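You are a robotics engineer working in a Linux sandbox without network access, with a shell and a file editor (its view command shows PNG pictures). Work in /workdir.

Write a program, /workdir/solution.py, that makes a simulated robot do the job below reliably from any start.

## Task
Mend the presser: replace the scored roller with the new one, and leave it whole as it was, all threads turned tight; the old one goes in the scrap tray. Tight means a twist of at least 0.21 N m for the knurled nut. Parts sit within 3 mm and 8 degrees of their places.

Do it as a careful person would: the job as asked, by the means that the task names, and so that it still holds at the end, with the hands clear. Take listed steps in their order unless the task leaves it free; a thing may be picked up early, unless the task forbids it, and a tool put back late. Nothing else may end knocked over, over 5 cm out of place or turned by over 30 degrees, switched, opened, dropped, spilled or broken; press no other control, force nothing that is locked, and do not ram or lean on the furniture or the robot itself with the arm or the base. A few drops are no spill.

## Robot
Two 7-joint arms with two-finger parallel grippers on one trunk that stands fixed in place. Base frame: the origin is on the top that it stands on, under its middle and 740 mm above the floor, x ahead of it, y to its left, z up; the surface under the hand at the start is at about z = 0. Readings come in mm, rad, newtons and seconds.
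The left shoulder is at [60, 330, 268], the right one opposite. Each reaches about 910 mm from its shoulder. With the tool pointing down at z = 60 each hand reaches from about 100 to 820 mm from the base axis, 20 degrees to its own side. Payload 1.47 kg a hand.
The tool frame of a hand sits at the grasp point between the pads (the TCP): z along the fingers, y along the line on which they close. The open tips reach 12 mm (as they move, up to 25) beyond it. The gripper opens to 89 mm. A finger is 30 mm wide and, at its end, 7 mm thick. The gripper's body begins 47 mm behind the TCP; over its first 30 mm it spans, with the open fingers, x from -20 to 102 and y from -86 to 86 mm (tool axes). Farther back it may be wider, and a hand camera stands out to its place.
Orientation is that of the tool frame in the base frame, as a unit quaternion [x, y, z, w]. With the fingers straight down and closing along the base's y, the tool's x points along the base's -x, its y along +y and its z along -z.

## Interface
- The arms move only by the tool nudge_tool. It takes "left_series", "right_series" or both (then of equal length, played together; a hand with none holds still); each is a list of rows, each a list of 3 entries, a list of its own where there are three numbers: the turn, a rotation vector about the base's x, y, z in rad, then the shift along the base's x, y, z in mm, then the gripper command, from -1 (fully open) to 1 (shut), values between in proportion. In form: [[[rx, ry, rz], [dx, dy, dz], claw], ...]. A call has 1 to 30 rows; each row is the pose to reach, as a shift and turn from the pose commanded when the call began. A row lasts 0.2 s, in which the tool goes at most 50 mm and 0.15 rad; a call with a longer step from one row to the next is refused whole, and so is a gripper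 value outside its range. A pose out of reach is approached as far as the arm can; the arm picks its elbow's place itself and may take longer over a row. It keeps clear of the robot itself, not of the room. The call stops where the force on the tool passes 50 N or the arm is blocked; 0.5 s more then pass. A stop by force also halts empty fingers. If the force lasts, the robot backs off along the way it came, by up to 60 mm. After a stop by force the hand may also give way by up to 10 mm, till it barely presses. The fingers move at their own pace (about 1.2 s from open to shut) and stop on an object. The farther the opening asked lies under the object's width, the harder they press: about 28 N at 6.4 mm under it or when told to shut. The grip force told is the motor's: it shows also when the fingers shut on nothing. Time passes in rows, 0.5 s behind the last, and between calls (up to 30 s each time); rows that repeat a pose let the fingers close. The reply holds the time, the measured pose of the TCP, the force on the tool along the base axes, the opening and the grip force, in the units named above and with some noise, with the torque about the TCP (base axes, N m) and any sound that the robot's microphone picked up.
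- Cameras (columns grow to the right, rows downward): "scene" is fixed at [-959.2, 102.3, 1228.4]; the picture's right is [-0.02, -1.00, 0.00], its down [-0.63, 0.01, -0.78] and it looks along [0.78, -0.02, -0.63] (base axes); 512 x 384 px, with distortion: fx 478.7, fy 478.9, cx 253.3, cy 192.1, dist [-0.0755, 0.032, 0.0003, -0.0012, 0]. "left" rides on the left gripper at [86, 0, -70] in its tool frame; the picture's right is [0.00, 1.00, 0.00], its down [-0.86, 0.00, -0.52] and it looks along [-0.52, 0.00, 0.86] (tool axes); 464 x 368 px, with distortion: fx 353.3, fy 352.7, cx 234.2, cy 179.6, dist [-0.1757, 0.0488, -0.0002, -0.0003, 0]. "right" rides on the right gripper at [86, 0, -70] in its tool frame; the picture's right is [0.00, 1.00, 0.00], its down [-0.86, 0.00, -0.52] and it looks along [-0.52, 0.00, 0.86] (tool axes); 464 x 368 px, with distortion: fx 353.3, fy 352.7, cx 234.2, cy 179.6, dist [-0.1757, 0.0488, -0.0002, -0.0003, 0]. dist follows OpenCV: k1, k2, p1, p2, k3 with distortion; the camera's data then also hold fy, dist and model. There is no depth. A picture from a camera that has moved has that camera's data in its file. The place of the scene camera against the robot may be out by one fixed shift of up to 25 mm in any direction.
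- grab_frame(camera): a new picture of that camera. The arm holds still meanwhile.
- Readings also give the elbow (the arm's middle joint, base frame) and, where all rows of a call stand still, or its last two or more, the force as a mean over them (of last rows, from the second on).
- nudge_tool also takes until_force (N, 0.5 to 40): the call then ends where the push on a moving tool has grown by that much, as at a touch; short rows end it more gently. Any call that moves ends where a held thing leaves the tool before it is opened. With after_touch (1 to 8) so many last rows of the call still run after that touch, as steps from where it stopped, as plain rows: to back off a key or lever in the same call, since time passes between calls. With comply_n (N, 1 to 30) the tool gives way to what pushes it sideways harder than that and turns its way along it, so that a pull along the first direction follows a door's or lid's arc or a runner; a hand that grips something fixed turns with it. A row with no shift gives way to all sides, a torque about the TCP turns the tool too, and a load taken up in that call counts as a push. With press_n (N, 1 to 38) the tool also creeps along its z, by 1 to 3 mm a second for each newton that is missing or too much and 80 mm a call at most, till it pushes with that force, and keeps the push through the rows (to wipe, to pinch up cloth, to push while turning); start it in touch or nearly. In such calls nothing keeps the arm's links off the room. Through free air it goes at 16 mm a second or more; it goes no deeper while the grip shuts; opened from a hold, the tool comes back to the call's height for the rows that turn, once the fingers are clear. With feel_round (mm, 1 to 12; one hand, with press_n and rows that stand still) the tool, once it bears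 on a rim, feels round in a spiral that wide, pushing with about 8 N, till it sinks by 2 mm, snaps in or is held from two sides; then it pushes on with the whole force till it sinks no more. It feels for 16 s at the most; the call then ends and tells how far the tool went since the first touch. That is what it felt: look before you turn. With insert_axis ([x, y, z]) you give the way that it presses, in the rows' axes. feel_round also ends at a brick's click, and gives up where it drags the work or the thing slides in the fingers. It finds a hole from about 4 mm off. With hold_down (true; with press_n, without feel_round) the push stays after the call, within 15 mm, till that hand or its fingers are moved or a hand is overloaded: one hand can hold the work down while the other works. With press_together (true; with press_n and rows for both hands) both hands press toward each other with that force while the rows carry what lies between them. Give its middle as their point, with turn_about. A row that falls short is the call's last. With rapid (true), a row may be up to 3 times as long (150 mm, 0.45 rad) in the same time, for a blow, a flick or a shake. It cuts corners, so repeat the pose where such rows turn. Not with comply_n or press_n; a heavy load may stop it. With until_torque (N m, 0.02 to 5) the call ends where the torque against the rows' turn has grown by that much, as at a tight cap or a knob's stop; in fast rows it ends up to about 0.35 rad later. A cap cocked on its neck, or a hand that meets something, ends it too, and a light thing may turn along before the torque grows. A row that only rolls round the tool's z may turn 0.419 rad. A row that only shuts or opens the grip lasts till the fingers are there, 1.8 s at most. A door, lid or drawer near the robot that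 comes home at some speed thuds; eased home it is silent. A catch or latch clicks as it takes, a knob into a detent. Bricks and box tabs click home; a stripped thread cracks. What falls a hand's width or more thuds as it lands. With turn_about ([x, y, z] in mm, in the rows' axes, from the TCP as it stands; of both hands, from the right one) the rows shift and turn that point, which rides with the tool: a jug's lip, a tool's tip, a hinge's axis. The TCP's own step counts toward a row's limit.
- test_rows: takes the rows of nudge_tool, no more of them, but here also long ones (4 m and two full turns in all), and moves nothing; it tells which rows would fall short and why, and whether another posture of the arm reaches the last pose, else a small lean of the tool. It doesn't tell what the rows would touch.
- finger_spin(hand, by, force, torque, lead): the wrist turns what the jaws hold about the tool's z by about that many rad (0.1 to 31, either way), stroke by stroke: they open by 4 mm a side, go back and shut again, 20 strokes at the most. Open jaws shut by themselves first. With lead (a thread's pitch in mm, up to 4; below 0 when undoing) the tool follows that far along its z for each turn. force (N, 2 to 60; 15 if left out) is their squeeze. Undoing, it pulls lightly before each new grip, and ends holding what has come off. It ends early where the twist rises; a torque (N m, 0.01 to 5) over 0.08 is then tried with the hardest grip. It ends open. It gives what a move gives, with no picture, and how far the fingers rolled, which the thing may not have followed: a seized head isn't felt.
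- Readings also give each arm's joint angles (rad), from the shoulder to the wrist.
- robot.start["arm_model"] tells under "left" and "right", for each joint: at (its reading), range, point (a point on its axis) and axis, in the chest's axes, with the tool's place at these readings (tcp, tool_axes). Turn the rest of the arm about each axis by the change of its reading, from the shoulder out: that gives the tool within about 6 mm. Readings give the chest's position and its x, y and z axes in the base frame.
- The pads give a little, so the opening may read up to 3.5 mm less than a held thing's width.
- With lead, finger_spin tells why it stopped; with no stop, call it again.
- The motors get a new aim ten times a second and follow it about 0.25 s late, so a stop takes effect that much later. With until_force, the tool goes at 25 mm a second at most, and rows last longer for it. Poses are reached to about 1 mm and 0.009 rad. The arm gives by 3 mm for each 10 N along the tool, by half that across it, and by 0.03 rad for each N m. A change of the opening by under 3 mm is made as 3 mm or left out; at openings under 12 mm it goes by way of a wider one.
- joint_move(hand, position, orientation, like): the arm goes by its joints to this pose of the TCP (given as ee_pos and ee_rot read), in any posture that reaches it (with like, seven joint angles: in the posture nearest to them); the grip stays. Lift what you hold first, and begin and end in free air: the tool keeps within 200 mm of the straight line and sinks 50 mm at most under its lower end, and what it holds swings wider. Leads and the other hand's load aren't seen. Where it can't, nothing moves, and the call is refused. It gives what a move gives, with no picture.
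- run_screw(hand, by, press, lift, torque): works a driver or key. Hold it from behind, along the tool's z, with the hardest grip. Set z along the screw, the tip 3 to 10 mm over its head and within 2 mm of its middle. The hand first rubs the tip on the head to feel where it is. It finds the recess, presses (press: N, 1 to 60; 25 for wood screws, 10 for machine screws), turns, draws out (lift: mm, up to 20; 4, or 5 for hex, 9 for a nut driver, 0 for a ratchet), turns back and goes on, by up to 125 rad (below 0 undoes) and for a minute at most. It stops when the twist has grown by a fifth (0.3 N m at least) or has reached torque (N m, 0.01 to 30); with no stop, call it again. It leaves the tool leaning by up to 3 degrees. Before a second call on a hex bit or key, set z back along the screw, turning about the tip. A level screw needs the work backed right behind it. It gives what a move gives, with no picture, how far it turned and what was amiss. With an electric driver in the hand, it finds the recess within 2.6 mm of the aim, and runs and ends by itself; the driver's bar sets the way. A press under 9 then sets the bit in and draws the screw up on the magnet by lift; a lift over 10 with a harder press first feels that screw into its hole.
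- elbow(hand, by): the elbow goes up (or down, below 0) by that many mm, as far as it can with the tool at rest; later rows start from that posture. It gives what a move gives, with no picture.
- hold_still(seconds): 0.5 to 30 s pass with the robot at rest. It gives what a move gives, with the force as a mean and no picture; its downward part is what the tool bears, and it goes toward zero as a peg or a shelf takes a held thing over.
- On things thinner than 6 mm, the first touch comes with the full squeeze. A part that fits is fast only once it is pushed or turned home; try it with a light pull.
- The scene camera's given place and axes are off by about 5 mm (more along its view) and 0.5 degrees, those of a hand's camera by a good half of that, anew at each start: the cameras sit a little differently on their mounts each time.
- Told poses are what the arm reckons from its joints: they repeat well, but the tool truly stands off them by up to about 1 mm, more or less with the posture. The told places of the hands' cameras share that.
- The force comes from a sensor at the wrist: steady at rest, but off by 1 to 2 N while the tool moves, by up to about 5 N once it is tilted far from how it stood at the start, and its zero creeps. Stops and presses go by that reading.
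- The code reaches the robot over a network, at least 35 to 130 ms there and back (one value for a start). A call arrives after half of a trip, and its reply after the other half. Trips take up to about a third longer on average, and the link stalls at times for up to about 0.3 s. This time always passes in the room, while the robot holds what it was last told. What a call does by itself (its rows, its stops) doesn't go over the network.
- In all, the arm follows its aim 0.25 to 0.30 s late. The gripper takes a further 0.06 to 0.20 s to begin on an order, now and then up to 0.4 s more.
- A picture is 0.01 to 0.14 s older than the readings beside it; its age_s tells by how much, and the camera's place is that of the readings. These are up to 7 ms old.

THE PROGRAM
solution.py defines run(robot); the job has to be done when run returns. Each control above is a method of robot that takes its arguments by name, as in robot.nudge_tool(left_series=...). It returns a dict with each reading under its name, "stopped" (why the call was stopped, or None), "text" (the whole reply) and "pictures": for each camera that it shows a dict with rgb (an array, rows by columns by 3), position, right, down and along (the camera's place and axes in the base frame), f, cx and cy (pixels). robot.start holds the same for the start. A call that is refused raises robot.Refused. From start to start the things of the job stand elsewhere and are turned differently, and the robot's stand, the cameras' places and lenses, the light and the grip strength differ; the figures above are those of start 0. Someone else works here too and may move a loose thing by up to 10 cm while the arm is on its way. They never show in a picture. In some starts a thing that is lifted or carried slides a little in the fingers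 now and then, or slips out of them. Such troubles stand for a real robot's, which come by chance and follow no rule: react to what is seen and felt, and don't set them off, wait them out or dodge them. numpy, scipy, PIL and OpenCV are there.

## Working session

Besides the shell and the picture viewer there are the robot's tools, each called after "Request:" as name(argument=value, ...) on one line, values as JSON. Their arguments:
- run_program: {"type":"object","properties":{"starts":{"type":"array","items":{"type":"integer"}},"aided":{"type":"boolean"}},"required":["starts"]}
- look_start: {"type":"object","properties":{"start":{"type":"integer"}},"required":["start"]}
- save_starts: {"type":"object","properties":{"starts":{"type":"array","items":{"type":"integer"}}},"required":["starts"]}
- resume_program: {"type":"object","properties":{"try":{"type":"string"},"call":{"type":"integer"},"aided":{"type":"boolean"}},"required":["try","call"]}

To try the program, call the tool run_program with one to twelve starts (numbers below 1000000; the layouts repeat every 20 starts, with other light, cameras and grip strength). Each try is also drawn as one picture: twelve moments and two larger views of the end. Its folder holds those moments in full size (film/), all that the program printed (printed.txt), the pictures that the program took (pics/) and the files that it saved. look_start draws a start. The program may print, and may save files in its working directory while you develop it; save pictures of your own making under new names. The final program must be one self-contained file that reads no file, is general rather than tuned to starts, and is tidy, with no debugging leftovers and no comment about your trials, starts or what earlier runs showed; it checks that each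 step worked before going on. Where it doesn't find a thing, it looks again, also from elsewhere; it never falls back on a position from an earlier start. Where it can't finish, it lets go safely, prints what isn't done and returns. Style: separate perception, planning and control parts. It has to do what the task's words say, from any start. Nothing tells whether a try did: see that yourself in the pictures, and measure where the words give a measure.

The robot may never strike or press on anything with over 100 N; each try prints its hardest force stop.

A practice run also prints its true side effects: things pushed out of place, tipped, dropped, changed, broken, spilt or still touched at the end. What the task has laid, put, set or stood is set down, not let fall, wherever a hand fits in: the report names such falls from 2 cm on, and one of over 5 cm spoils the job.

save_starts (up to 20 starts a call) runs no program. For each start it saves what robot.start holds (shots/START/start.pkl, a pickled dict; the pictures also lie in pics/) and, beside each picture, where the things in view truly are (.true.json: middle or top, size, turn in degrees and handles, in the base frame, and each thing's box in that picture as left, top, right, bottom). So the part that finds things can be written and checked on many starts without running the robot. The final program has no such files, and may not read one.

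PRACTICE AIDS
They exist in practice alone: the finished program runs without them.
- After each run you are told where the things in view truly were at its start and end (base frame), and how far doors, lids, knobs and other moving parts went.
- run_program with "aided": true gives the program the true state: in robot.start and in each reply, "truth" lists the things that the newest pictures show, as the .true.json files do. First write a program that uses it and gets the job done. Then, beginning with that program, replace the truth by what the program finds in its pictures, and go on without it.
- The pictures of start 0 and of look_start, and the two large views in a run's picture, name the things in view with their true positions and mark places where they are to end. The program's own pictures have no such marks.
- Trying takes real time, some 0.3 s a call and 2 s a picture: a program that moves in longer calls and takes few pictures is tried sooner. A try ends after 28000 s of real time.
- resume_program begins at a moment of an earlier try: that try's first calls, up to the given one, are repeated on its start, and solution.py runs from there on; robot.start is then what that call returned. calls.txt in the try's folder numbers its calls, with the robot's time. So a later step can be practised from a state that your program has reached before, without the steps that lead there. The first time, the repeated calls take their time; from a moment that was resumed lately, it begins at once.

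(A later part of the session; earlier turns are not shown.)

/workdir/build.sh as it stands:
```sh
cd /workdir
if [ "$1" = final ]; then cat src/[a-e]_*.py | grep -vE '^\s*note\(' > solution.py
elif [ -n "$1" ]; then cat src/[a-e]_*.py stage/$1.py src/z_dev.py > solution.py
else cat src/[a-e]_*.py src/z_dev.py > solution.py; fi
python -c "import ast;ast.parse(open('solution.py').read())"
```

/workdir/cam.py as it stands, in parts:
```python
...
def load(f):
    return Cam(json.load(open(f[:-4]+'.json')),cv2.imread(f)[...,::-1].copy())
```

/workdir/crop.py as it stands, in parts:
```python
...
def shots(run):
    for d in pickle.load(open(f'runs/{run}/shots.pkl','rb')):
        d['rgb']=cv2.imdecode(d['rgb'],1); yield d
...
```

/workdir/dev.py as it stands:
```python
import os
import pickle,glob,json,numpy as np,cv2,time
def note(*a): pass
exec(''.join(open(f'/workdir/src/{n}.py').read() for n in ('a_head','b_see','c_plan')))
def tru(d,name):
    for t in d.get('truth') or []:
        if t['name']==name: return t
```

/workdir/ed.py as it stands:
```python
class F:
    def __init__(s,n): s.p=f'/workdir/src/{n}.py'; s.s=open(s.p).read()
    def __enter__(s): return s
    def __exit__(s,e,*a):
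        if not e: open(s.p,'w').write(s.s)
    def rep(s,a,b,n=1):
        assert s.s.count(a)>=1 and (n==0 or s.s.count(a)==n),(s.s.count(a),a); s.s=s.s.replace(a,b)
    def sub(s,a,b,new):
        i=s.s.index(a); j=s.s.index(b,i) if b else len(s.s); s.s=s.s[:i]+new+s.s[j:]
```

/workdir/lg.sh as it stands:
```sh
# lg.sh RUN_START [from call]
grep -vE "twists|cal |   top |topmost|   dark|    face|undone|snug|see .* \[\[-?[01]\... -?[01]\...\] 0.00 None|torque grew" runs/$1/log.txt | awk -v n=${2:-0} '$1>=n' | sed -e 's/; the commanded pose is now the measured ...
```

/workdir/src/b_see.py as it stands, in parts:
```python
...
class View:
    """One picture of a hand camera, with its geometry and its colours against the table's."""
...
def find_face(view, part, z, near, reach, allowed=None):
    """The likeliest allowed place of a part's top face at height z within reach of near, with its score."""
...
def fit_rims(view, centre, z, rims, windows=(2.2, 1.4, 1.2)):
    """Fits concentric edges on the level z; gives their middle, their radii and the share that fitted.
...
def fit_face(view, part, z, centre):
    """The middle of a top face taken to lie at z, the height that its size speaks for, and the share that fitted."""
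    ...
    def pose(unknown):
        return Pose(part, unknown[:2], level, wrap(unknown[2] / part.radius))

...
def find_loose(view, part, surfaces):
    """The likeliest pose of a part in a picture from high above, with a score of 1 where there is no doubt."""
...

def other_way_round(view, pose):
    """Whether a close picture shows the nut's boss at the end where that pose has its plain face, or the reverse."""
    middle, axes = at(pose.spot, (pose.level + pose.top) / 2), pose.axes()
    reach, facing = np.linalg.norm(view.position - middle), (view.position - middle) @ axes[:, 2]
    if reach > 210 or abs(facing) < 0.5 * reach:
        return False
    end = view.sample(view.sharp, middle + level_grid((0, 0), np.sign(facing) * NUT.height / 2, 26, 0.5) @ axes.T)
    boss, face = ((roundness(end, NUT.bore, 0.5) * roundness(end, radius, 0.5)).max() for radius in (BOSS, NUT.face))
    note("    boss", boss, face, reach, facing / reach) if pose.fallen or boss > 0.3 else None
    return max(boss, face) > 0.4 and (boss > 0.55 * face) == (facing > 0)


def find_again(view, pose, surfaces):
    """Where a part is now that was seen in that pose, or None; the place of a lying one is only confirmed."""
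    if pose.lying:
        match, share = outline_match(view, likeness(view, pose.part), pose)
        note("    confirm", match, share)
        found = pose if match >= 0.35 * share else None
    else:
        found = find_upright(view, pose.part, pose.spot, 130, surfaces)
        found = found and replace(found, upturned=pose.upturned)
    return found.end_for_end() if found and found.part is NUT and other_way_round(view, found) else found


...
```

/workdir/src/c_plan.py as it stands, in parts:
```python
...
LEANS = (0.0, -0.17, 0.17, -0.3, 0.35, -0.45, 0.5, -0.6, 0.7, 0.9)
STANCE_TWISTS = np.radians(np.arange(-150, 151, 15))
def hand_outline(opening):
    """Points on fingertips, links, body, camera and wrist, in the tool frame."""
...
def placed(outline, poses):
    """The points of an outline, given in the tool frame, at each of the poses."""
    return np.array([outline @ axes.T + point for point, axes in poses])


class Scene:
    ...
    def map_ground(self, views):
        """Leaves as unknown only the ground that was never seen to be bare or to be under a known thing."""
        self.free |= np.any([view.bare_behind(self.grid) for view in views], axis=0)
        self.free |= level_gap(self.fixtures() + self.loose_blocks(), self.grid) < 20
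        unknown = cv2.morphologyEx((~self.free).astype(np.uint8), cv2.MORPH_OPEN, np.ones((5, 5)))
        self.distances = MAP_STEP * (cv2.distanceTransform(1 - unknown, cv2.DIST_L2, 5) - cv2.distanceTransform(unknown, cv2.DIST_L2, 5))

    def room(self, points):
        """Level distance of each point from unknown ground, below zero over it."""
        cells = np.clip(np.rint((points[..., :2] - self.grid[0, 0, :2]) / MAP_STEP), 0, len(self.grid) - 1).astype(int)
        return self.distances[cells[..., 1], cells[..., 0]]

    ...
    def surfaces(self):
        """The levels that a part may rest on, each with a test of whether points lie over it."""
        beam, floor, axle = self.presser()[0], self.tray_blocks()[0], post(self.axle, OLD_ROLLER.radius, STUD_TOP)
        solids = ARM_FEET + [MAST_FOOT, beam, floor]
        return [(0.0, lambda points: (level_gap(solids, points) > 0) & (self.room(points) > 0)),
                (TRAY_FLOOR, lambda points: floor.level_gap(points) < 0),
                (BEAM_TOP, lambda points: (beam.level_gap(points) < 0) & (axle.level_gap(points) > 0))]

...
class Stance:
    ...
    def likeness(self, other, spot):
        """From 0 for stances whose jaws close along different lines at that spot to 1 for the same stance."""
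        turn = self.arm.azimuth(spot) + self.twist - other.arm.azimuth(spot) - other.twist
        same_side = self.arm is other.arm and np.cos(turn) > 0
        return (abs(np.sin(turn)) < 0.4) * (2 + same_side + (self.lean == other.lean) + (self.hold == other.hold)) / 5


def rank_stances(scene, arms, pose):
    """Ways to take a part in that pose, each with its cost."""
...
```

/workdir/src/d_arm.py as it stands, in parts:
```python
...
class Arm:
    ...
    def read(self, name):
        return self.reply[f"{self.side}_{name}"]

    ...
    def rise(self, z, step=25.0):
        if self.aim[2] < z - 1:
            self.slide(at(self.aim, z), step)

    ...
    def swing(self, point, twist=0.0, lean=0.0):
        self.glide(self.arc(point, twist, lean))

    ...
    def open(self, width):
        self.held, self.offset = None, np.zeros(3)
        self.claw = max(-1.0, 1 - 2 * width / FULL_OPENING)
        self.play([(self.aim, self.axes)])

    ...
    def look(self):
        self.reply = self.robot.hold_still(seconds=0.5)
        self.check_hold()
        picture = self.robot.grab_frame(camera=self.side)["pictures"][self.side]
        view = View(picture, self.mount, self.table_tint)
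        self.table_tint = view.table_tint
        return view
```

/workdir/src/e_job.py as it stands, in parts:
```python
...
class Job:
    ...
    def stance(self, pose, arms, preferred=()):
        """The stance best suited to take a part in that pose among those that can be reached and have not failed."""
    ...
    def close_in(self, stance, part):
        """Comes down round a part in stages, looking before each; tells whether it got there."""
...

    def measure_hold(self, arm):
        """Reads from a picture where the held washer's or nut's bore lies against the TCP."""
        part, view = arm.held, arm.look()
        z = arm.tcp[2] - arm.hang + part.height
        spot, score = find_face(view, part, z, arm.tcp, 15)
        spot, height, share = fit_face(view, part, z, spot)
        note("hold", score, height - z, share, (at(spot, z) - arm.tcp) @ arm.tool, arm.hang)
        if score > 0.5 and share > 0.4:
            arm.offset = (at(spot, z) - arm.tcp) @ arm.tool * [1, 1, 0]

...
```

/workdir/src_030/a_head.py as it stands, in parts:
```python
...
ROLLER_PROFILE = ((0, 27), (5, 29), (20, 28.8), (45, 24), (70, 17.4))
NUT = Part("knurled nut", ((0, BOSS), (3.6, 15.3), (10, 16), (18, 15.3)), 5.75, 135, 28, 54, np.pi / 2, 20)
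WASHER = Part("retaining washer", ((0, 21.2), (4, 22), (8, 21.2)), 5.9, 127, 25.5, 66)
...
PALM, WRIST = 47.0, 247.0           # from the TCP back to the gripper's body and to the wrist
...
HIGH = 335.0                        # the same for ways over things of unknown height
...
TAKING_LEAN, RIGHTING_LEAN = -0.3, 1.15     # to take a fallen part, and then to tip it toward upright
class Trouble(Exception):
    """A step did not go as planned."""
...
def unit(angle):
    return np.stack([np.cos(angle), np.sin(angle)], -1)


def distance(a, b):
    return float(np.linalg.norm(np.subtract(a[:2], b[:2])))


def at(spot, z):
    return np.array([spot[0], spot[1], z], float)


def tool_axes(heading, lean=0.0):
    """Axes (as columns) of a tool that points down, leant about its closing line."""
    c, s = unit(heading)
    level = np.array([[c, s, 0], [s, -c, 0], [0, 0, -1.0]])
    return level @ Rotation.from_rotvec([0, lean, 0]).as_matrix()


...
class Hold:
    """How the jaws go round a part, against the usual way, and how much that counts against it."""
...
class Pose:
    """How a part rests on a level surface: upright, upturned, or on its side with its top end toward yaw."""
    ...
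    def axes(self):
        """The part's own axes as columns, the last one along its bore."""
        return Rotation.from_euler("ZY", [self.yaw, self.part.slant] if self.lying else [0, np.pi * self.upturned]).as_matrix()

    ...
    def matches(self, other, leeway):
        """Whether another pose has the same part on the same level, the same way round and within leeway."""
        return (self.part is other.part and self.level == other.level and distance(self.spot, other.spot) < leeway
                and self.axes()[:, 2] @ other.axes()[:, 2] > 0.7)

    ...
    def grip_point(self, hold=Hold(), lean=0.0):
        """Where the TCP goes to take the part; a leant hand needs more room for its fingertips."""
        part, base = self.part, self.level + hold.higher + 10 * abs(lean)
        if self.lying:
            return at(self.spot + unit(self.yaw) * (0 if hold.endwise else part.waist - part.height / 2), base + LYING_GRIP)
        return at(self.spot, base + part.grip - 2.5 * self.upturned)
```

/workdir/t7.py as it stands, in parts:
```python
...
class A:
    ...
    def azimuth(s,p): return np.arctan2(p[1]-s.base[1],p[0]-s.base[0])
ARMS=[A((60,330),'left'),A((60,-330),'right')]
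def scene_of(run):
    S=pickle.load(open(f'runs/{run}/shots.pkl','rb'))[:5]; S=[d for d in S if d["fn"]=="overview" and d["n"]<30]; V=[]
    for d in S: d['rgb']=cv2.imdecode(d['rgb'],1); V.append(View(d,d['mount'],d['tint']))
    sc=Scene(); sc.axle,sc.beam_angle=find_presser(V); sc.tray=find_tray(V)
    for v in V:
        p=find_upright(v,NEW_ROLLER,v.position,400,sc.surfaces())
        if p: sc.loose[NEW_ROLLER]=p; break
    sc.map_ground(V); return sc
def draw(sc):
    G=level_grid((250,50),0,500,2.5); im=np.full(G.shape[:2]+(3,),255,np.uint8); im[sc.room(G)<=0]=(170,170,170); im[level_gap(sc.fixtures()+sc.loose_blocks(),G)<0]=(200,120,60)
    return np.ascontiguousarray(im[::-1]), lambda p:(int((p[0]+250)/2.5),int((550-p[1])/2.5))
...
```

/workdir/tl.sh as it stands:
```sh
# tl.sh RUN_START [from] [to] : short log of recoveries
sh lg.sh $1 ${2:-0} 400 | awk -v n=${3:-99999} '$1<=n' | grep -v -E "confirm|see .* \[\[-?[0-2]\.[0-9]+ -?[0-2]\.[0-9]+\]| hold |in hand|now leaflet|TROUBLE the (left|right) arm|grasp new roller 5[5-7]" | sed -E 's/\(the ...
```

```bash
cd /workdir && sh tl.sh 031_start67 100 | head -130
```

```text
161 280s park nut [218 129] 2.09 0.00 28 3.13
162 280s way nut [187 9.76 185] [218 129] [199 199 199 199 191 157 139]
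166 289s down nut True 0.26
172 300s     now nut [218 130 9.00] tilt 0
172 300s STEP round 0
173 300s stance nut right -1.05 0.00 0.00 -34 0.00 [217 129] 16
194 326s LAY [50 96] 1.72 1.30 94 189
195 326s way nut [218 129 44] [50 96] [50 50 50 53 72 107 110 113 116 120 123 127 131 135 135 135 128 134 139 145 151 151 151 150 150 142 119 109]
199 337s STEP round 1
207 352s     now nut [172 202 9.00] tilt 180
207 352s search nut 1.00 [[170 203] 0.00 None]
208 357s   > elbow left None [left: row 1] [126 84 419] 88 
208 357s   elbow left [0.03 -1.33 0.55 2.17 0.50 1.79 0.34] [1.30 -0.82 0.20 2.21 -0.23 1.62 1.26] [-0.08 -0.30 -0.06]
211 363s stance nut right -0.26 0.00 0.00 -4.49 0.00 [170 203] 16
212 364s   gently 6 34
223 390s     boss 0.76 0.72 159 0.86
226 393s stance nut right -2.62 -0.30 0.00 -60 0.00 [173 204] 16
231 406s     boss 0.76 0.84 195 -0.87
231 406s see nut [[-1.20 -3.24] 0.00 None True]
235 412s     boss 0.62 0.57 148 -0.74
239 416s     boss 0.69 0.49 120 -0.56
244 421s park nut [218 159] -1.05 1.15 34 1.67
245 421s way nut [172 200 44] [218 159] [76 108 139 171 203 235 235 235 235 235 235 235 235 235 235 235 235 235 235 235 235 235]
249 434s down nut True 5.18
257 444s     now nut [236 162 15] tilt 90
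257 444s search nut 0.76 [[234 160] 0.00 0.22]
258 444s stance nut right -0.99 -0.30 0.00 -58 0.00 [234 160] 16
263 457s     boss 0.18 0.73 208 0.53
267 462s     boss 0.16 0.70 161 0.69
271 467s     boss 0.10 0.50 133 0.83
274 471s   grasp nut 32
279 472s park nut [308 -350] -2.09 1.15 65 20
280 472s way nut [245 163 47] [308 -350] [69 92 112 147 182 217 242 242 242 238 237 202 167 132 97 62 51 50 49 48 46 45 44 42 41]
280 472s   gently 5 25
285 490s down nut True 1.09
291 500s   > right row 15 (right hand): blocked [the right forearm leant on something, up to 37 N] [307 -350 400] 54 
293 504s   > elbow right None [right: row 1] [307 -349 385] 54 
297 513s   > right row 7 (right hand): blocked [the right forearm leant on something, up to 62 N] [307 -350 419] 54 
299 517s   > elbow right None [right: row 1] [307 -350 406] 54 
305 524s     now nut [302 -361 9.00] tilt 0
305 524s search nut 1.00 [[300 -359] 0.00 None]
306 524s stance nut right -2.09 0.00 0.00 -16 104 [300 -359] 16
307 529s   gently 7 19
329 559s park nut [338 -230] -2.09 0.00 28 15
330 559s way nut [301 -360 44] [338 -230] [49 49 49 49 49 49]
334 576s down nut True -0.10
337 581s STEP round 2
338 581s stance nut right -0.79 0.00 0.00 -35 0.00 [338 -230] 16
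343 588s     now nut [339 -231 9.00] tilt 0
359 608s LAY [138 183] 0.78 1.15 137 125
360 608s way nut [338 -230 44] [138 183] [50 50 56 90 107 116 117 117 117 117 116 116 123 158 160 162 162 162 158 162 162 162 143 141]
363 617s   > right None [heard: thud] [138 183 137] 88 
364 618s   flipped right [0.76 0.42 0.17 2.10 -1.65 -1.01 0.70]
366 624s STEP round 3
371 633s     now nut [258 44 15] tilt 90
371 633s search nut 0.81 [[257 42] 0.00 0.07]
375 639s closer nut 0.79 [[256 42] 0.00 0.03]
376 639s stance nut right -1.03 -0.45 15 77 0.00 [256 42] 16
382 656s     boss 0.18 0.13 160 0.72
386 660s     boss 0.20 0.15 154 0.75
390 664s see nut None
397 673s search nut 0.79 [[256 43] 0.00 0.06]
398 673s stance nut right -1.00 -0.30 15 130 0.00 [256 43] 16
403 686s     boss 0.24 0.60 208 0.53
407 691s     boss 0.18 0.10 161 0.69
411 695s see nut None
418 704s search nut 0.77 [[256 42] 0.00 0.05]
421 712s stance nut left 0.99 -0.45 15 166 41 [256 42] 16
427 726s     boss 0.21 0.13 158 0.75
431 730s     boss 0.25 0.10 152 0.78
435 734s see nut None
442 743s search nut 0.76 [[258 45] 0.00 0.03]
443 743s stance nut left 0.97 -0.45 0.00 202 8.49 [258 45] 16
449 759s see nut None
456 767s search nut 0.77 [[257 46] 0.00 0.03]
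457 767s stance nut left 0.96 -0.60 0.00 257 12 [257 46] 16
463 786s see nut None
470 795s search nut 0.77 [[258 46] 0.00 0.04]
473 803s stance nut right -1.03 -0.30 0.00 295 0.00 [258 46] 16
474 804s   gently 5 23
480 822s     boss 0.16 0.57 208 0.53
484 827s     boss 0.16 0.12 161 0.69
488 831s see nut None
490 834s TROUBLE the nut could not be picked up
492 839s   > elbow left None [left: row 1] [235 399 449] 53 
492 839s   elbow left [1.06 -1.13 -0.40 1.99 -0.44 2.19 0.98] [-0.22 -0.83 -0.07 2.04 -0.04 1.93 0.09] [0.51 -0.53 -0.67]
498 847s search nut 0.78 [[256 43] 0.00 0.05]
501 855s stance nut left 0.99 -0.17 15 349 0.00 [256 43] 16
510 871s     boss 0.13 0.12 165 0.66
514 875s     boss 0.15 0.09 137 0.80
517 880s   grasp nut 32
519 881s park nut [368 -290] 0.52 1.15 49 6.54
520 881s way nut [267 43 45] [368 -290] [69 94 118 119 119 120 120 120 120 119 97 72 69 69 55]
524 891s down nut True -0.32
534 907s     now nut [377 -294 9.00] tilt 0
534 907s search nut 1.00 [[375 -294] 0.00 None]
535 907s stance nut right 1.83 0.00 0.00 -33 0.00 [375 -294] 16
536 911s   gently 2 17
560 940s LAY [188 223] 1.21 1.15 140 146
561 940s way nut [376 -294 44] [188 223] [50 51 51 56 91 126 161 196 231 266 293 294 294 294 283 265 265 230 219 219 207 198 192 188 153]
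561 940s   gently 13 25
566 963s   > right None [heard: thud] [188 223 139] 88 
567 965s STEP round 4
572 970s     now nut [521 234 9.00] tilt 0
572 970s search nut 1.00 [[520 230] 0.00 None]
575 979s stance nut left 0.79 0.00 0.00 -35 0.00 [520 230] 16
596 1007s park nut [218 99] 1.57 0.00 52 10
597 1007s way nut [521 232 44] [218 99] [50 51 86 90 90 90 90 86 90 90 90 90 92 92]
601 1018s down nut True 0.10
```

```bash
cd /workdir && cat sh.py t7.py | head -60; python sh.py 031_start73 305 415 4 0.9; grep -h " hold " runs/0{16,18,19,29}_*/log.txt | awk '{print $4}' | sort -n | awk '{a[NR]=$1} END{print NR, a[1],a[2],a[3],a[4],a[5],a[6],a[8],a[10],a[int(NR/2)]}'
```

```text
import sys,pickle,cv2,numpy as np
# sh.py RUN first last [cols scale]
S=pickle.load(open(f'runs/{sys.argv[1]}/shots.pkl','rb')); a,b=int(sys.argv[2]),int(sys.argv[3]); cols=int(sys.argv[4]) if len(sys.argv)>4 else 5; sc=float(sys.argv[5]) if len(sys.argv)>5 else .7
T=[]
for d in S:
    if a<=d['n']<=b:
        im=cv2.resize(cv2.imdecode(d['rgb'],1)[...,::-1],None,fx=sc,fy=sc,interpolation=cv2.INTER_AREA)
        cv2.putText(im,f"{d['n']} {d['side'][0]} {d['fn']} z{d['pos'][2]:.0f}",(3,14),0,.45,(0,255,255),1); T.append(im)
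while len(T)%cols: T.append(np.zeros_like(T[0]))
cv2.imwrite('pics/m.png',np.vstack([np.hstack(T[i:i+cols]) for i in range(0,len(T),cols)]))
import sys
exec(open('dev.py').read())
class A:
    def __init__(s,b,side): s.base=np.array(b,float); s.side=side
    def azimuth(s,p): return np.arctan2(p[1]-s.base[1],p[0]-s.base[0])
ARMS=[A((60,330),'left'),A((60,-330),'right')]
def scene_of(run):
    S=pickle.load(open(f'runs/{run}/shots.pkl','rb'))[:5]; S=[d for d in S if d["fn"]=="overview" and d["n"]<30]; V=[]
    for d in S: d['rgb']=cv2.imdecode(d['rgb'],1); V.append(View(d,d['mount'],d['tint']))
    sc=Scene(); sc.axle,sc.beam_angle=find_presser(V); sc.tray=find_tray(V)
    for v in V:
        p=find_upright(v,NEW_ROLLER,v.position,400,sc.surfaces())
        if p: sc.loose[NEW_ROLLER]=p; break
    sc.map_ground(V); return sc
def draw(sc):
    G=level_grid((250,50),0,500,2.5); im=np.full(G.shape[:2]+(3,),255,np.uint8); im[sc.room(G)<=0]=(170,170,170); im[level_gap(sc.fixtures()+sc.loose_blocks(),G)<0]=(200,120,60)
    return np.ascontiguousarray(im[::-1]), lambda p:(int((p[0]+250)/2.5),int((550-p[1])/2.5))
if __name__=='__main__':
    T=[]; rng=np.random.default_rng(0)
    for run in sys.argv[1:]:
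        sc=scene_of(run); row=[]
        for kind in ('washer','lying'):
            im,P=draw(sc); keep=sc.loose; sc.loose={}; ok=[]
            for spot in level_grid(sc.axle,0,300,40).reshape(-1,3)[:,:2]:
                part=WASHER if kind=='washer' else NEW_ROLLER
                if not any(al(spot) for _,al in sc.surfaces()[:1]) or level_gap(sc.fixtures()[:4]+sc.presser()[:1]+sc.tray_blocks(),spot)<part.radius or sc.room(spot)<part.radius-5: continue
                c=rank_stances(sc,ARMS,Pose(part,spot,0,rng.uniform(-3,3) if kind=='lying' else None)); ok.append(bool(c))
                cv2.circle(im,P(spot),3,(0,0,255) if not c else (0,170,0) if min(c.values())<(0 if kind=='lying' else 40) else (0,190,230),-1)
            sc.loose=keep; cv2.putText(im,f'{run} {kind} {np.mean(ok):.2f}',(5,15),0,.5,(0,0,0),1); row.append(im)
        T.append(np.vstack(row))
    cv2.imwrite('pics/m.png',np.hstack(T))
70 0.68 0.71 0.72 0.72 0.73 0.74 0.76 0.77 0.99
```

View /workdir/pics/m.png

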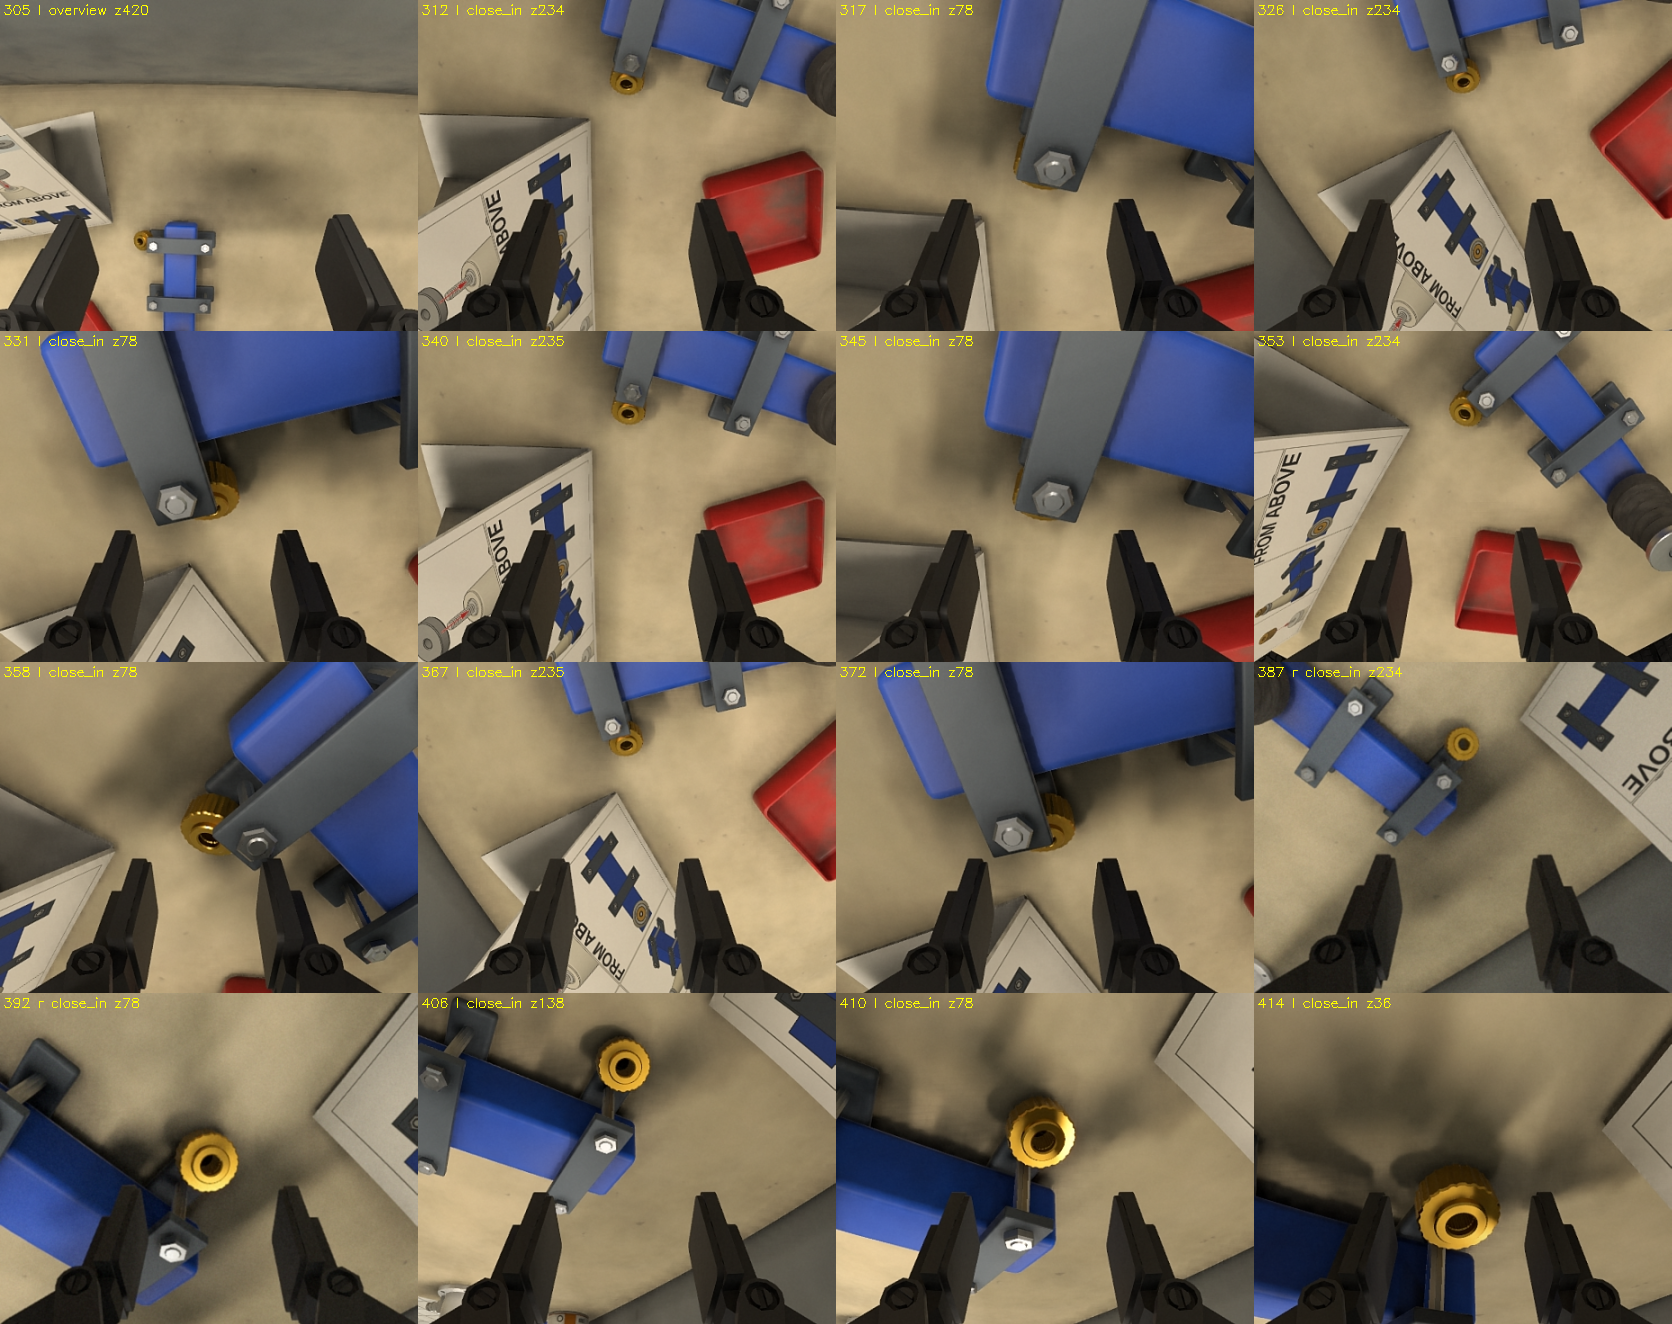

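```bash
cd /workdir && cat dev.py && cat > /tmp/a.py <<'EOF'
exec(open('t7.py').read().split("if __name__")[0])
sc=scene_of('031_start60')
S=pickle.load(open('runs/031_start60/shots.pkl','rb'))
ims=[]
for d in S:
    if d['n'] in (201,240):
        d['rgb']=cv2.imdecode(d['rgb'],1); v=View(d,d['mount'],d['tint']); p,s=find_loose(v,NUT,sc.surfaces()); sc.loose[NUT]=p; sc.map_ground([v]); ims.append(d['rgb'][...,::-1]); print(d['pos'],p.spot,sc.room(p.spot))
        c=rank_stances(sc,ARMS,p); print(len(c))
for lean in LEANS:
  for arm in ARMS:
    point=p.grip_point(Hold(),lean); tools=[tool_axes(arm.azimuth(point)+t,lean) for t in STANCE_TWISTS]; h=placed(hand_outline(42),product([point],tools))
    print(lean,arm.side,sc.room(h).min(-1).max().round(), end='; ')
im,P=draw(sc); cv2.circle(im,P(p.spot),4,(0,0,255),-1)
cv2.imwrite('pics/m.png',np.hstack([cv2.resize(im,(368,368))]+ims))
EOF
python /tmp/a.py
```

```text
import os
import pickle,glob,json,numpy as np,cv2,time
def note(*a): pass
exec(''.join(open(f'/workdir/src/{n}.py').read() for n in ('a_head','b_see','c_plan')))
def tru(d,name):
    for t in d.get('truth') or []:
        if t['name']==name: return t
[ 451.7 -120.   419.7] [595.15868978 -52.06530218] 35.0
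24
[593.7 -53.1 419.5] [634.57382551 -36.31670732] 35.0
0
0.0 left -31.0; 0.0 right -32.0; -0.17 left -25.0; -0.17 right -25.0; 0.17 left -32.0; 0.17 right -32.0; -0.3 left -21.0; -0.3 right -21.0; 0.35 left -31.0; 0.35 right -32.0; -0.45 left -15.0; -0.45 right -15.0; 0.5 left -28.0; 0.5 right -28.0; -0.6 left -15.0; -0.6 right -15.0; 0.7 left -28.0; 0.7 right -28.0; 0.9 left -20.0; 0.9 right -18.0; 
```

View /workdir/pics/m.png

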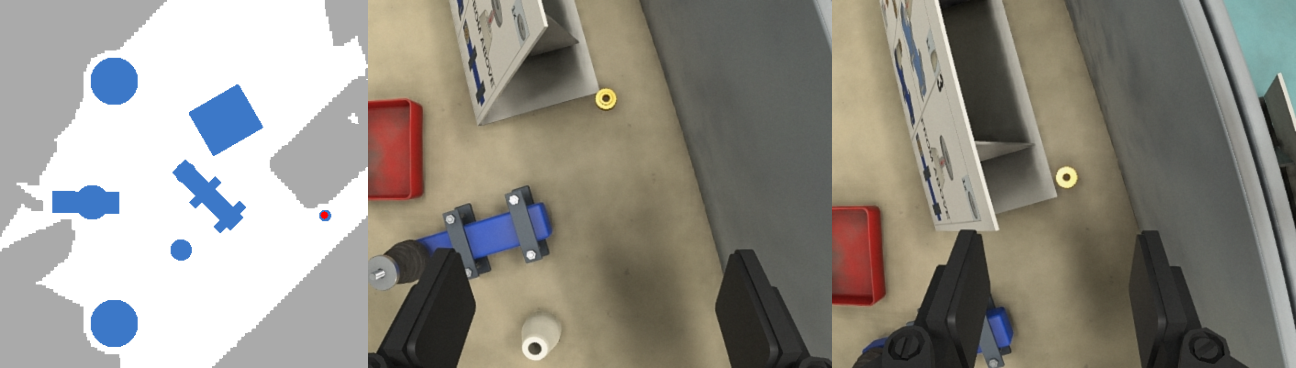

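```bash
cd /workdir && cat > /tmp/a.py <<'EOF'
exec(open('dev.py').read())
R=[]
def note(*a): R.append(a)
src=open('src/b_see.py').read(); i=src.index('def other_way_round'); exec(src[i:src.index('def find_again')].replace(' if pose.fallen or boss > 0.3 else None',''))
for f in sorted(glob.glob('runs/0[12]*/shots.pkl')):
    try: S=pickle.load(open(f,'rb'))
    except Exception: continue
    for d in S:
        if isinstance(d,dict) and d.get('fn') in('measure_hold','run') and d.get('held')=='knurled nut':
            d['rgb']=cv2.imdecode(d['rgb'],1); v=View(d,d['mount'],d['tint']); z=d['pos'][2]-d['hang']+18
            spot,score=find_face(v,NUT,z,d['pos'],15); spot,h,share=fit_face(v,NUT,z,spot); R.clear()
            o=other_way_round(v,Pose(NUT,spot,z-18)); t=tru(d,'knurled nut')
            print(f[5:16],d['n'],'%.2f %.2f'%(score,share),o,np.round(R[0][1:3],2) if R else None,t and t['tilt'],end=' | ')
EOF
python /tmp/a.py
```

```text
016_start23 301 1.03 0.86 False [0.25 1.05] 0 | 016_start23 308 0.84 0.54 False [0.16 0.68] 0 | 016_start32 278 0.84 0.72 False [0.18 0.72] 0 | 016_start32 285 0.99 0.85 False [0.11 0.99] 0 | 018_start40 309 1.02 0.88 False [0.2  1.04] 0 | 018_start41 367 1.01 0.86 False [0.22 1.01] 0 | 018_start42 328 1.01 0.88 False [0.24 1.03] 0 | 018_start44 374 1.03 0.87 False [0.19 1.06] 1 | 018_start45 318 1.03 0.89 False [0.26 1.06] 0 | 018_start46 352 1.03 0.89 False [0.27 1.05] 0 | 018_start48 317 1.00 0.87 False [0.24 1.01] 1 | 018_start51 346 1.00 0.87 False [0.11 1.  ] 0 | 018_start53 318 0.88 0.82 False [0.18 0.78] 0 | 019_start49 357 0.92 0.61 True [0.81 0.59] 179 | 019_start50 436 1.03 0.88 False [0.21 1.05] 0 | 019_start52 287 0.84 0.76 False [0.22 0.7 ] 0 | 019_start54 345 1.03 0.91 False [0.28 1.05] 0 | 019_start56 333 0.99 0.88 False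 [0.22 0.99] 0 | 019_start57 313 0.99 0.85 False [0.14 0.99] 0 | 019_start58 326 1.01 0.87 False [0.21 1.01] 0 | 019_start59 373 0.91 0.60 True [0.81 0.58] 180 | 020_start47 318 1.01 0.89 False [0.27 1.03] 0 | 020_start55 467 0.97 0.86 False [0.14 0.94] 0 | 020_start61 414 1.01 0.91 False [0.27 1.02] 0 | 029_start1/ 398 1.04 0.87 False [0.24 1.07] 0 | 029_start10 332 1.02 0.87 False [0.25 1.05] 1 | 029_start12 295 0.84 0.72 False [0.2  0.71] 0 | 029_start19 349 0.84 0.74 False [0.12 0.71] 0 | 029_start3/ 350 1.00 0.87 False [0.11 1.  ] 0 | 029_start46 383 1.02 0.89 False [0.25 1.03] 0 | 029_start50 333 1.02 0.90 False [0.2  1.05] 0 | 029_start53 325 0.91 0.80 False [0.11 0.83] 0 | 029_start55 369 0.90 0.85 False [0.16 0.79] 0 | 029_start63 788 0.98 0.63 True [0.94 0.51] 180 | 029_start7/ 954 1.00 0.88 False [0.21 1.  ] 0 | 029_start8/ 339 1.01 0.88 False [0.23 1.03] 0 | 
```

```bash
cd /workdir && sh tl.sh 031_start66 100 | grep -B14 -A8 "hand on some" | head -60; grep -h "leant on" runs/031*/log.txt | cut -c1-60,150-290
```

```text
161 268s park nut [128 99] 1.57 0.00 35 1.51
162 268s way nut [188 9.48 187] [128 99] [201 201 201 198 163]
166 277s down nut True 0.26
172 287s     now nut [129 100 9.00] tilt 0
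172 287s STEP round 0
173 287s stance nut right 1.57 0.00 0.00 -23 0.00 [128 99] 16
196 316s LAY [179 -178] 1.80 1.15 100 154
197 316s way nut [129 98 44] [179 -178] [74 105 135 166 201 203 203 203 203 202 189 154 119 115 114]
201 324s STEP round 1
208 340s     now nut [219 -147 9.00] tilt 0
208 340s search nut 1.00 [[221 -148] 0.00 None]
209 340s stance nut left 0.79 0.00 0.00 -16 0.00 [221 -148] 16
230 370s LAY [370 -185] -0.09 1.30 119 -64
231 370s way nut [219 -148 44] [370 -185] [69 94 120 120 120 118 116 116 115 110 93 99 112 112 112]
232 375s   > left row 13 (left hand): the arm was blocked (hand on something outside) [the left wrist leant on something, up to 79 N] [314 -180 118] 30 
234 379s   > elbow left None [left: row 1] [271 -166 115] 30 
236 382s park nut [338 -260] 0.00 0.47 25 1.63
237 382s way nut [271 -166 115] [338 -260] [116 116 81 50 50]
241 390s down nut True 0.07
245 397s STEP round 2
249 406s stance nut right 0.52 0.00 0.00 -36 1.24 [338 -260] 16
254 412s     now nut [346 -275 9.00] tilt 0
254 412s see nut [[7.59 -14] 0.00 None False]
232 375s   > nudge_tool left stopped in row 13 (left hand): ne [the left wrist leant on something, up to 79 N] [314.20 -180.70 118.10] 30.80 
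291 500s   > nudge_tool right stopped in row 15 (right hand)red one [the right forearm leant on something, up to 37 N] [307.50 -350.10 400.00] 54.10 
297 513s   > nudge_tool right stopped in row 7 (right hand):ed one [the right forearm leant on something, up to 62 N] [307.80 -350.80 419.50] 54.10 
```

```bash
cd /workdir && cat > /tmp/p3.py <<'EOF'
from ed import F
with F('b_see') as f:
    f.sub('def fit_face(', 'def likeness(', '''def fit_face(view, part, z, centre):
    """The exact middle of a top face at height z, and the share of its rims that fitted."""
    centre, (bore, _), share = fit_rims(view, centre, z, [(part.bore, 1), (part.face, 0)])
    middle, _, bore_share = fit_rims(view, centre, z, [(bore, 1)], (1.0, 1.0))
    return middle if bore_share > 0.7 and distance(middle, centre) < 0.8 and part.radius < 25 else centre, share


''')
with F('c_plan') as f:
    f.rep('''def hand_outline(opening):
    """Points on fingertips, links, body, camera and wrist, in the tool frame."""''', '''def hand_outline(opening, leant):
    """Points on fingertips, links, body, camera and wrist, in the tool frame; a far leant wrist may stand out to any side."""''')
    f.rep('''    wrist = [(*(48 * unit(k * np.pi / 4)), -z) for k in range(8) for z in np.arange(110, WRIST + 60, 32)]
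    return np.array(hand + wrist)''', '''    rings = [(48, z) for z in np.arange(110, WRIST + 60, 32)] + [(85, WRIST - 30), (85, WRIST + 30)] * leant
    return np.array(hand + [(*(radius * unit(k * np.pi / 4)), -z) for radius, z in rings for k in range(8)])''')
    f.rep("hands = placed(hand_outline(opening), product([point], tools))", "hands = placed(hand_outline(opening, bool(lean > FAR_LEAN)), product([point], tools))")
    f.rep("""    least_gap, most_stretch = (-8, 110) if lean < RIGHTING_LEAN else (12, 40)
    return np.where((gaps > least_gap) & (stretch < most_stretch) & (np.abs(twists) < 2.7), costs, np.inf)""",
"""    fits = (known > -8) & (room > -25) & (stretch < 110) if lean < RIGHTING_LEAN else (gaps > 12) & (stretch < 40)
    return np.where(fits & (np.abs(twists) < 2.7), costs, np.inf)""")
with F('a_head') as f:
    f.rep("TAKING_LEAN, RIGHTING_LEAN", "FAR_LEAN = 0.8\nTAKING_LEAN, RIGHTING_LEAN")
with F('d_arm') as f:
    f.rep('hand_outline(self.read("grip_width"))', 'hand_outline(self.read("grip_width"), leant=True)')
    f.rep('''        angles = self.read("joint angles")
        if np.cos''', '''        if self.lean > FAR_LEAN:
            self.straighten()
        angles = self.read("joint angles")
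        if np.cos''')
    f.rep('''    def unwind(self, point):''', '''    def straighten(self):
        """Brings a far leant tool upright under the wrist, so that the rest of the arm hardly moves."""
        self.rise(HIGH)
        wrist = self.aim - WRIST * self.axes[:, 2]
        spot = self.base + np.clip(distance(wrist, self.base), 260, 500) * unit(self.azimuth(wrist))
        self.swing(at(spot, self.aim[2]), self.twist)

    def unwind(self, point):''')
with F('e_job') as f:
    f.rep('''            self.failures.append((pose, stance))
''', '''            tried_here = any(other.matches(pose, 15) for other, _ in self.failures)
            self.failures.append((pose, stance))
''')
    f.rep("if self.close_in(stance, part) and", "if self.close_in(stance, part, tried_here) and")
    f.sub('    def close_in(', '            point = stance.point(pose)\n            arm.slide', '''    def close_in(self, stance, part, sure):
        """Comes down round a part in stages, looking before each; tells whether it got there.

        A part whose place is sure may be hidden from the camera once the hand is low.
        """
        scene, arm = self.scene, stance.arm
        top = scene.loose[part].top
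        for stage, (z, leeway) in enumerate(((top + 60, 20), (top + 18, 8), (0, 4))):
            expected = scene.loose.pop(part)
            scene.last_seen[part] = expected.spot
            pose = find_again(arm.look(), expected, scene.surfaces())
            note("see", part.name, pose and (pose.spot - expected.spot, pose.level, pose.yaw, pose.upturned))
            if not pose and sure and stage > 0:
                pose = expected
            if pose or stage > 0:
                scene.loose[part] = pose or expected
            if not pose or not pose.matches(expected, leeway + 5 * sure):
                return False
''')
    f.sub('    def measure_hold(', '    def bore_offset', '''    def measure_hold(self, arm):
        """Reads from a picture where the held washer's or nut's bore lies against the TCP."""
        part, view = arm.held, arm.look()
        z = arm.underside + part.height
        spot, score = find_face(view, part, z, arm.tcp, 15)
        spot, share = fit_face(view, part, z, spot)
        note("hold", score, share, (at(spot, z) - arm.tcp) @ arm.tool, arm.hang)
        if part is NUT and (score < 0.5 or other_way_round(view, Pose(NUT, spot, arm.underside))):
            raise Trouble("the nut does not sit upright in the jaws")
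        if score > 0.5 and share > 0.4:
            arm.offset = (at(spot, z) - arm.tcp) @ arm.tool * [1, 1, 0]

''')
EOF
PYTHONPATH=. python /tmp/p3.py && sed -i 's/^SEED, PART, ROUNDS = .*/SEED, PART, ROUNDS = 0, NUT, 5/' stage/drop.py && sh build.sh drop
```

```text
(no output)
```

Request:
run_program(starts=[60,67,72,73,66,62], aided=true)

```text
start 60: the program ran to its end; ended at 387 s after 221 calls; force stops 0; side effects: none; picture: runs/032_start60/film.png
truly, at the start (base frame, mm): roller middle [239.0, -132.0, 35.0], turned 88.0 degrees; retaining washer middle [259.0, 81.0, 131.0], turned -135.0 degrees; knurled nut middle [259.0, 81.0, 144.0], turned -135.0 degrees; scored roller middle [259.0, 81.0, 91.0], turned -135.0 degrees; scrap top [363.0, 221.0, 4.0], turned -151.0 degrees; scrap tray middle [363.0, 221.0, 20.0], turned -151.0 degrees
truly, at the end (base frame, mm): roller middle [239.0, -132.0, 35.0], turned 88.0 degrees; retaining washer middle [259.0, 81.0, 131.0], turned -135.0 degrees; knurled nut middle [650.0, -112.0, 15.0], turned -158.0 degrees; scored roller middle [259.0, 81.0, 91.0], turned -135.0 degrees; scrap top [363.0, 221.0, 4.0], turned -151.0 degrees
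round 0 tilt in hand [0]
Trouble: the knurled nut slipped from the hand.
Trouble: no hand gets to where the knurled nut is needed.
Trouble: no hand gets to where the knurled nut is needed.
Trouble: no hand gets to where the knurled nut is needed.
Trouble: no hand gets to where the knurled nut is needed.
Trouble: no hand gets to where the knurled nut is needed.
Trouble: no hand gets to where the knurled nut is needed.
round 1 FAILED

start 67: the program ran to its end; ended at 435 s after 264 calls; force stops 0; side effects: none; picture: runs/032_start67/film.png
truly, at the start (base frame, mm): roller middle [58.0, -144.0, 35.0], turned 129.0 degrees; retaining washer middle [188.0, 10.0, 131.0], turned -135.0 degrees; knurled nut middle [188.0, 10.0, 144.0], turned -135.0 degrees; scored roller middle [188.0, 10.0, 91.0], turned -135.0 degrees; scrap top [354.0, 105.0, 4.0], turned -95.0 degrees; scrap tray middle [354.0, 105.0, 20.0], turned -95.0 degrees; leaflet middle [642.0, 58.0, 133.0], turned -135.0 degrees
truly, at the end (base frame, mm): roller middle [58.0, -144.0, 35.0], turned 129.0 degrees; retaining washer middle [188.0, 10.0, 131.0], turned -135.0 degrees; knurled nut middle [253.0, 10.0, 15.0], turned 172.0 degrees; scored roller middle [188.0, 10.0, 91.0], turned -135.0 degrees; scrap top [354.0, 105.0, 4.0], turned -95.0 degrees
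round 0 tilt in hand [0]
round 1 tilt in hand [0]
Trouble: no hand gets to where the knurled nut is needed.
Trouble: no hand gets to where the knurled nut is needed.
Trouble: no hand gets to where the knurled nut is needed.
Trouble: no hand gets to where the knurled nut is needed.
Trouble: no hand gets to where the knurled nut is needed.
Trouble: no hand gets to where the knurled nut is needed.
round 2 FAILED

start 72: the program ran to its end; ended at 803 s after 536 calls; force stops 0; side effects: none; picture: runs/032_start72/film.png
truly, at the start (base frame, mm): roller middle [177.0, -65.0, 35.0], turned 35.0 degrees; retaining washer middle [176.0, 190.0, 131.0], turned -90.0 degrees; knurled nut middle [176.0, 190.0, 144.0], turned -90.0 degrees; scored roller middle [176.0, 190.0, 91.0], turned -90.0 degrees; leaflet middle [486.0, 501.0, 133.0], turned -89.0 degrees; scrap tray middle [256.0, 486.0, 20.0], turned -65.0 degrees
truly, at the end (base frame, mm): roller middle [177.0, -65.0, 35.0], turned 35.0 degrees; retaining washer middle [176.0, 190.0, 131.0], turned -90.0 degrees; knurled nut middle [326.0, 40.0, 9.0], turned 7.0 degrees; scored roller middle [176.0, 190.0, 91.0], turned -90.0 degrees; scrap top [256.0, 486.0, 4.0], turned -65.0 degrees; scrap tray middle [256.0, 486.0, 20.0], turned -65.0 degrees
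round 0 tilt in hand [0]
round 1 tilt in hand [0]
round 2 tilt in hand [0]
round 3 tilt in hand [0]
round 4 tilt in hand [0]
all rounds done

start 73: the program ran to its end; ended at 738 s after 923 calls; force stops 0; side effects: none; picture: runs/032_start73/film.png
truly, at the start (base frame, mm): roller middle [151.0, 34.0, 35.0], turned -78.0 degrees; retaining washer middle [330.0, 151.0, 131.0], turned -135.0 degrees; knurled nut middle [330.0, 151.0, 144.0], turned -135.0 degrees; scored roller middle [330.0, 151.0, 91.0], turned -135.0 degrees; scrap top [433.0, 312.0, 4.0], turned -102.0 degrees; scrap tray middle [433.0, 312.0, 20.0], turned -102.0 degrees
truly, at the end (base frame, mm): roller middle [206.0, 80.0, 35.0], turned -78.0 degrees; retaining washer middle [330.0, 151.0, 131.0], turned -135.0 degrees; knurled nut middle [136.0, 286.0, 9.0], turned 56.0 degrees; scored roller middle [330.0, 151.0, 91.0], turned -135.0 degrees; scrap top [433.0, 312.0, 4.0], turned -102.0 degrees; spindle grease tin middle [193.0, -504.0, 33.0], turned -121.0 degrees
round 0 tilt in hand [0]
round 1 tilt in hand [0]
Trouble: the right arm stopped: out of reach.
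Trouble: the right arm stopped: out of reach.
Trouble: the right arm stopped: out of reach.
Trouble: the right arm stopped: out of reach.
Trouble: the right arm stopped: out of reach.
round 2 tilt in hand [0]
round 3 tilt in hand [0]
Trouble: no hand gets to where the knurled nut is needed.
Trouble: no hand gets to where the knurled nut is needed.
Trouble: no hand gets to where the knurled nut is needed.
Trouble: no hand gets to where the knurled nut is needed.
Trouble: no hand gets to where the knurled nut is needed.
Trouble: no hand gets to where the knurled nut is needed.
round 4 FAILED

start 66: the program ran to its end; ended at 580 s after 447 calls; force stops 0; side effects: none; picture: runs/032_start66/film.png
truly, at the start (base frame, mm): roller middle [103.0, -132.0, 35.0], turned -146.0 degrees; retaining washer middle [188.0, 10.0, 131.0], turned -135.0 degrees; knurled nut middle [188.0, 10.0, 144.0], turned -135.0 degrees; scored roller middle [188.0, 10.0, 91.0], turned -135.0 degrees; scrap top [323.0, 117.0, 4.0], turned -166.0 degrees; leaflet middle [574.0, 40.0, 133.0], turned -135.0 degrees; scrap tray middle [323.0, 117.0, 20.0], turned -166.0 degrees
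truly, at the end (base frame, mm): roller middle [103.0, -132.0, 35.0], turned -146.0 degrees; retaining washer middle [188.0, 10.0, 131.0], turned -135.0 degrees; knurled nut middle [110.0, 269.0, 15.0], turned -79.0 degrees; scored roller middle [188.0, 10.0, 91.0], turned -135.0 degrees; scrap top [323.0, 117.0, 4.0], turned -166.0 degrees
round 0 tilt in hand [0]
Trouble: no hand gets to where the knurled nut is needed.
Trouble: no hand gets to where the knurled nut is needed.
Trouble: no hand gets to where the knurled nut is needed.
Trouble: no hand gets to where the knurled nut is needed.
Trouble: no hand gets to where the knurled nut is needed.
Trouble: no hand gets to where the knurled nut is needed.
round 1 FAILED

start 62: the program ran to its end; ended at 657 s after 411 calls; force stops 0; side effects: none; picture: runs/032_start62/film.png
truly, at the start (base frame, mm): roller middle [147.0, -152.0, 35.0], turned 127.0 degrees; retaining washer middle [188.0, 10.0, 131.0], turned -135.0 degrees; knurled nut middle [188.0, 10.0, 144.0], turned -135.0 degrees; scored roller middle [188.0, 10.0, 91.0], turned -135.0 degrees; scrap top [214.0, 188.0, 4.0], turned -149.0 degrees; leaflet middle [555.0, 41.0, 133.0], turned -146.0 degrees; scrap tray middle [214.0, 188.0, 20.0], turned -149.0 degrees
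truly, at the end (base frame, mm): roller middle [147.0, -152.0, 35.0], turned 127.0 degrees; retaining washer middle [188.0, 10.0, 131.0], turned -135.0 degrees; knurled nut middle [367.0, 219.0, 9.0], turned -133.0 degrees; scored roller middle [188.0, 10.0, 91.0], turned -135.0 degrees; scrap top [215.0, 189.0, 4.0], turned -149.0 degrees
round 0 tilt in hand [0]
Trouble: the right arm stopped: out of reach.
Trouble: the right arm stopped: out of reach.
round 1 tilt in hand [0]
no place
round 2 tilt in hand [0]
no place
round 3 tilt in hand [0]
no place
round 4 tilt in hand [0]
all rounds done
```

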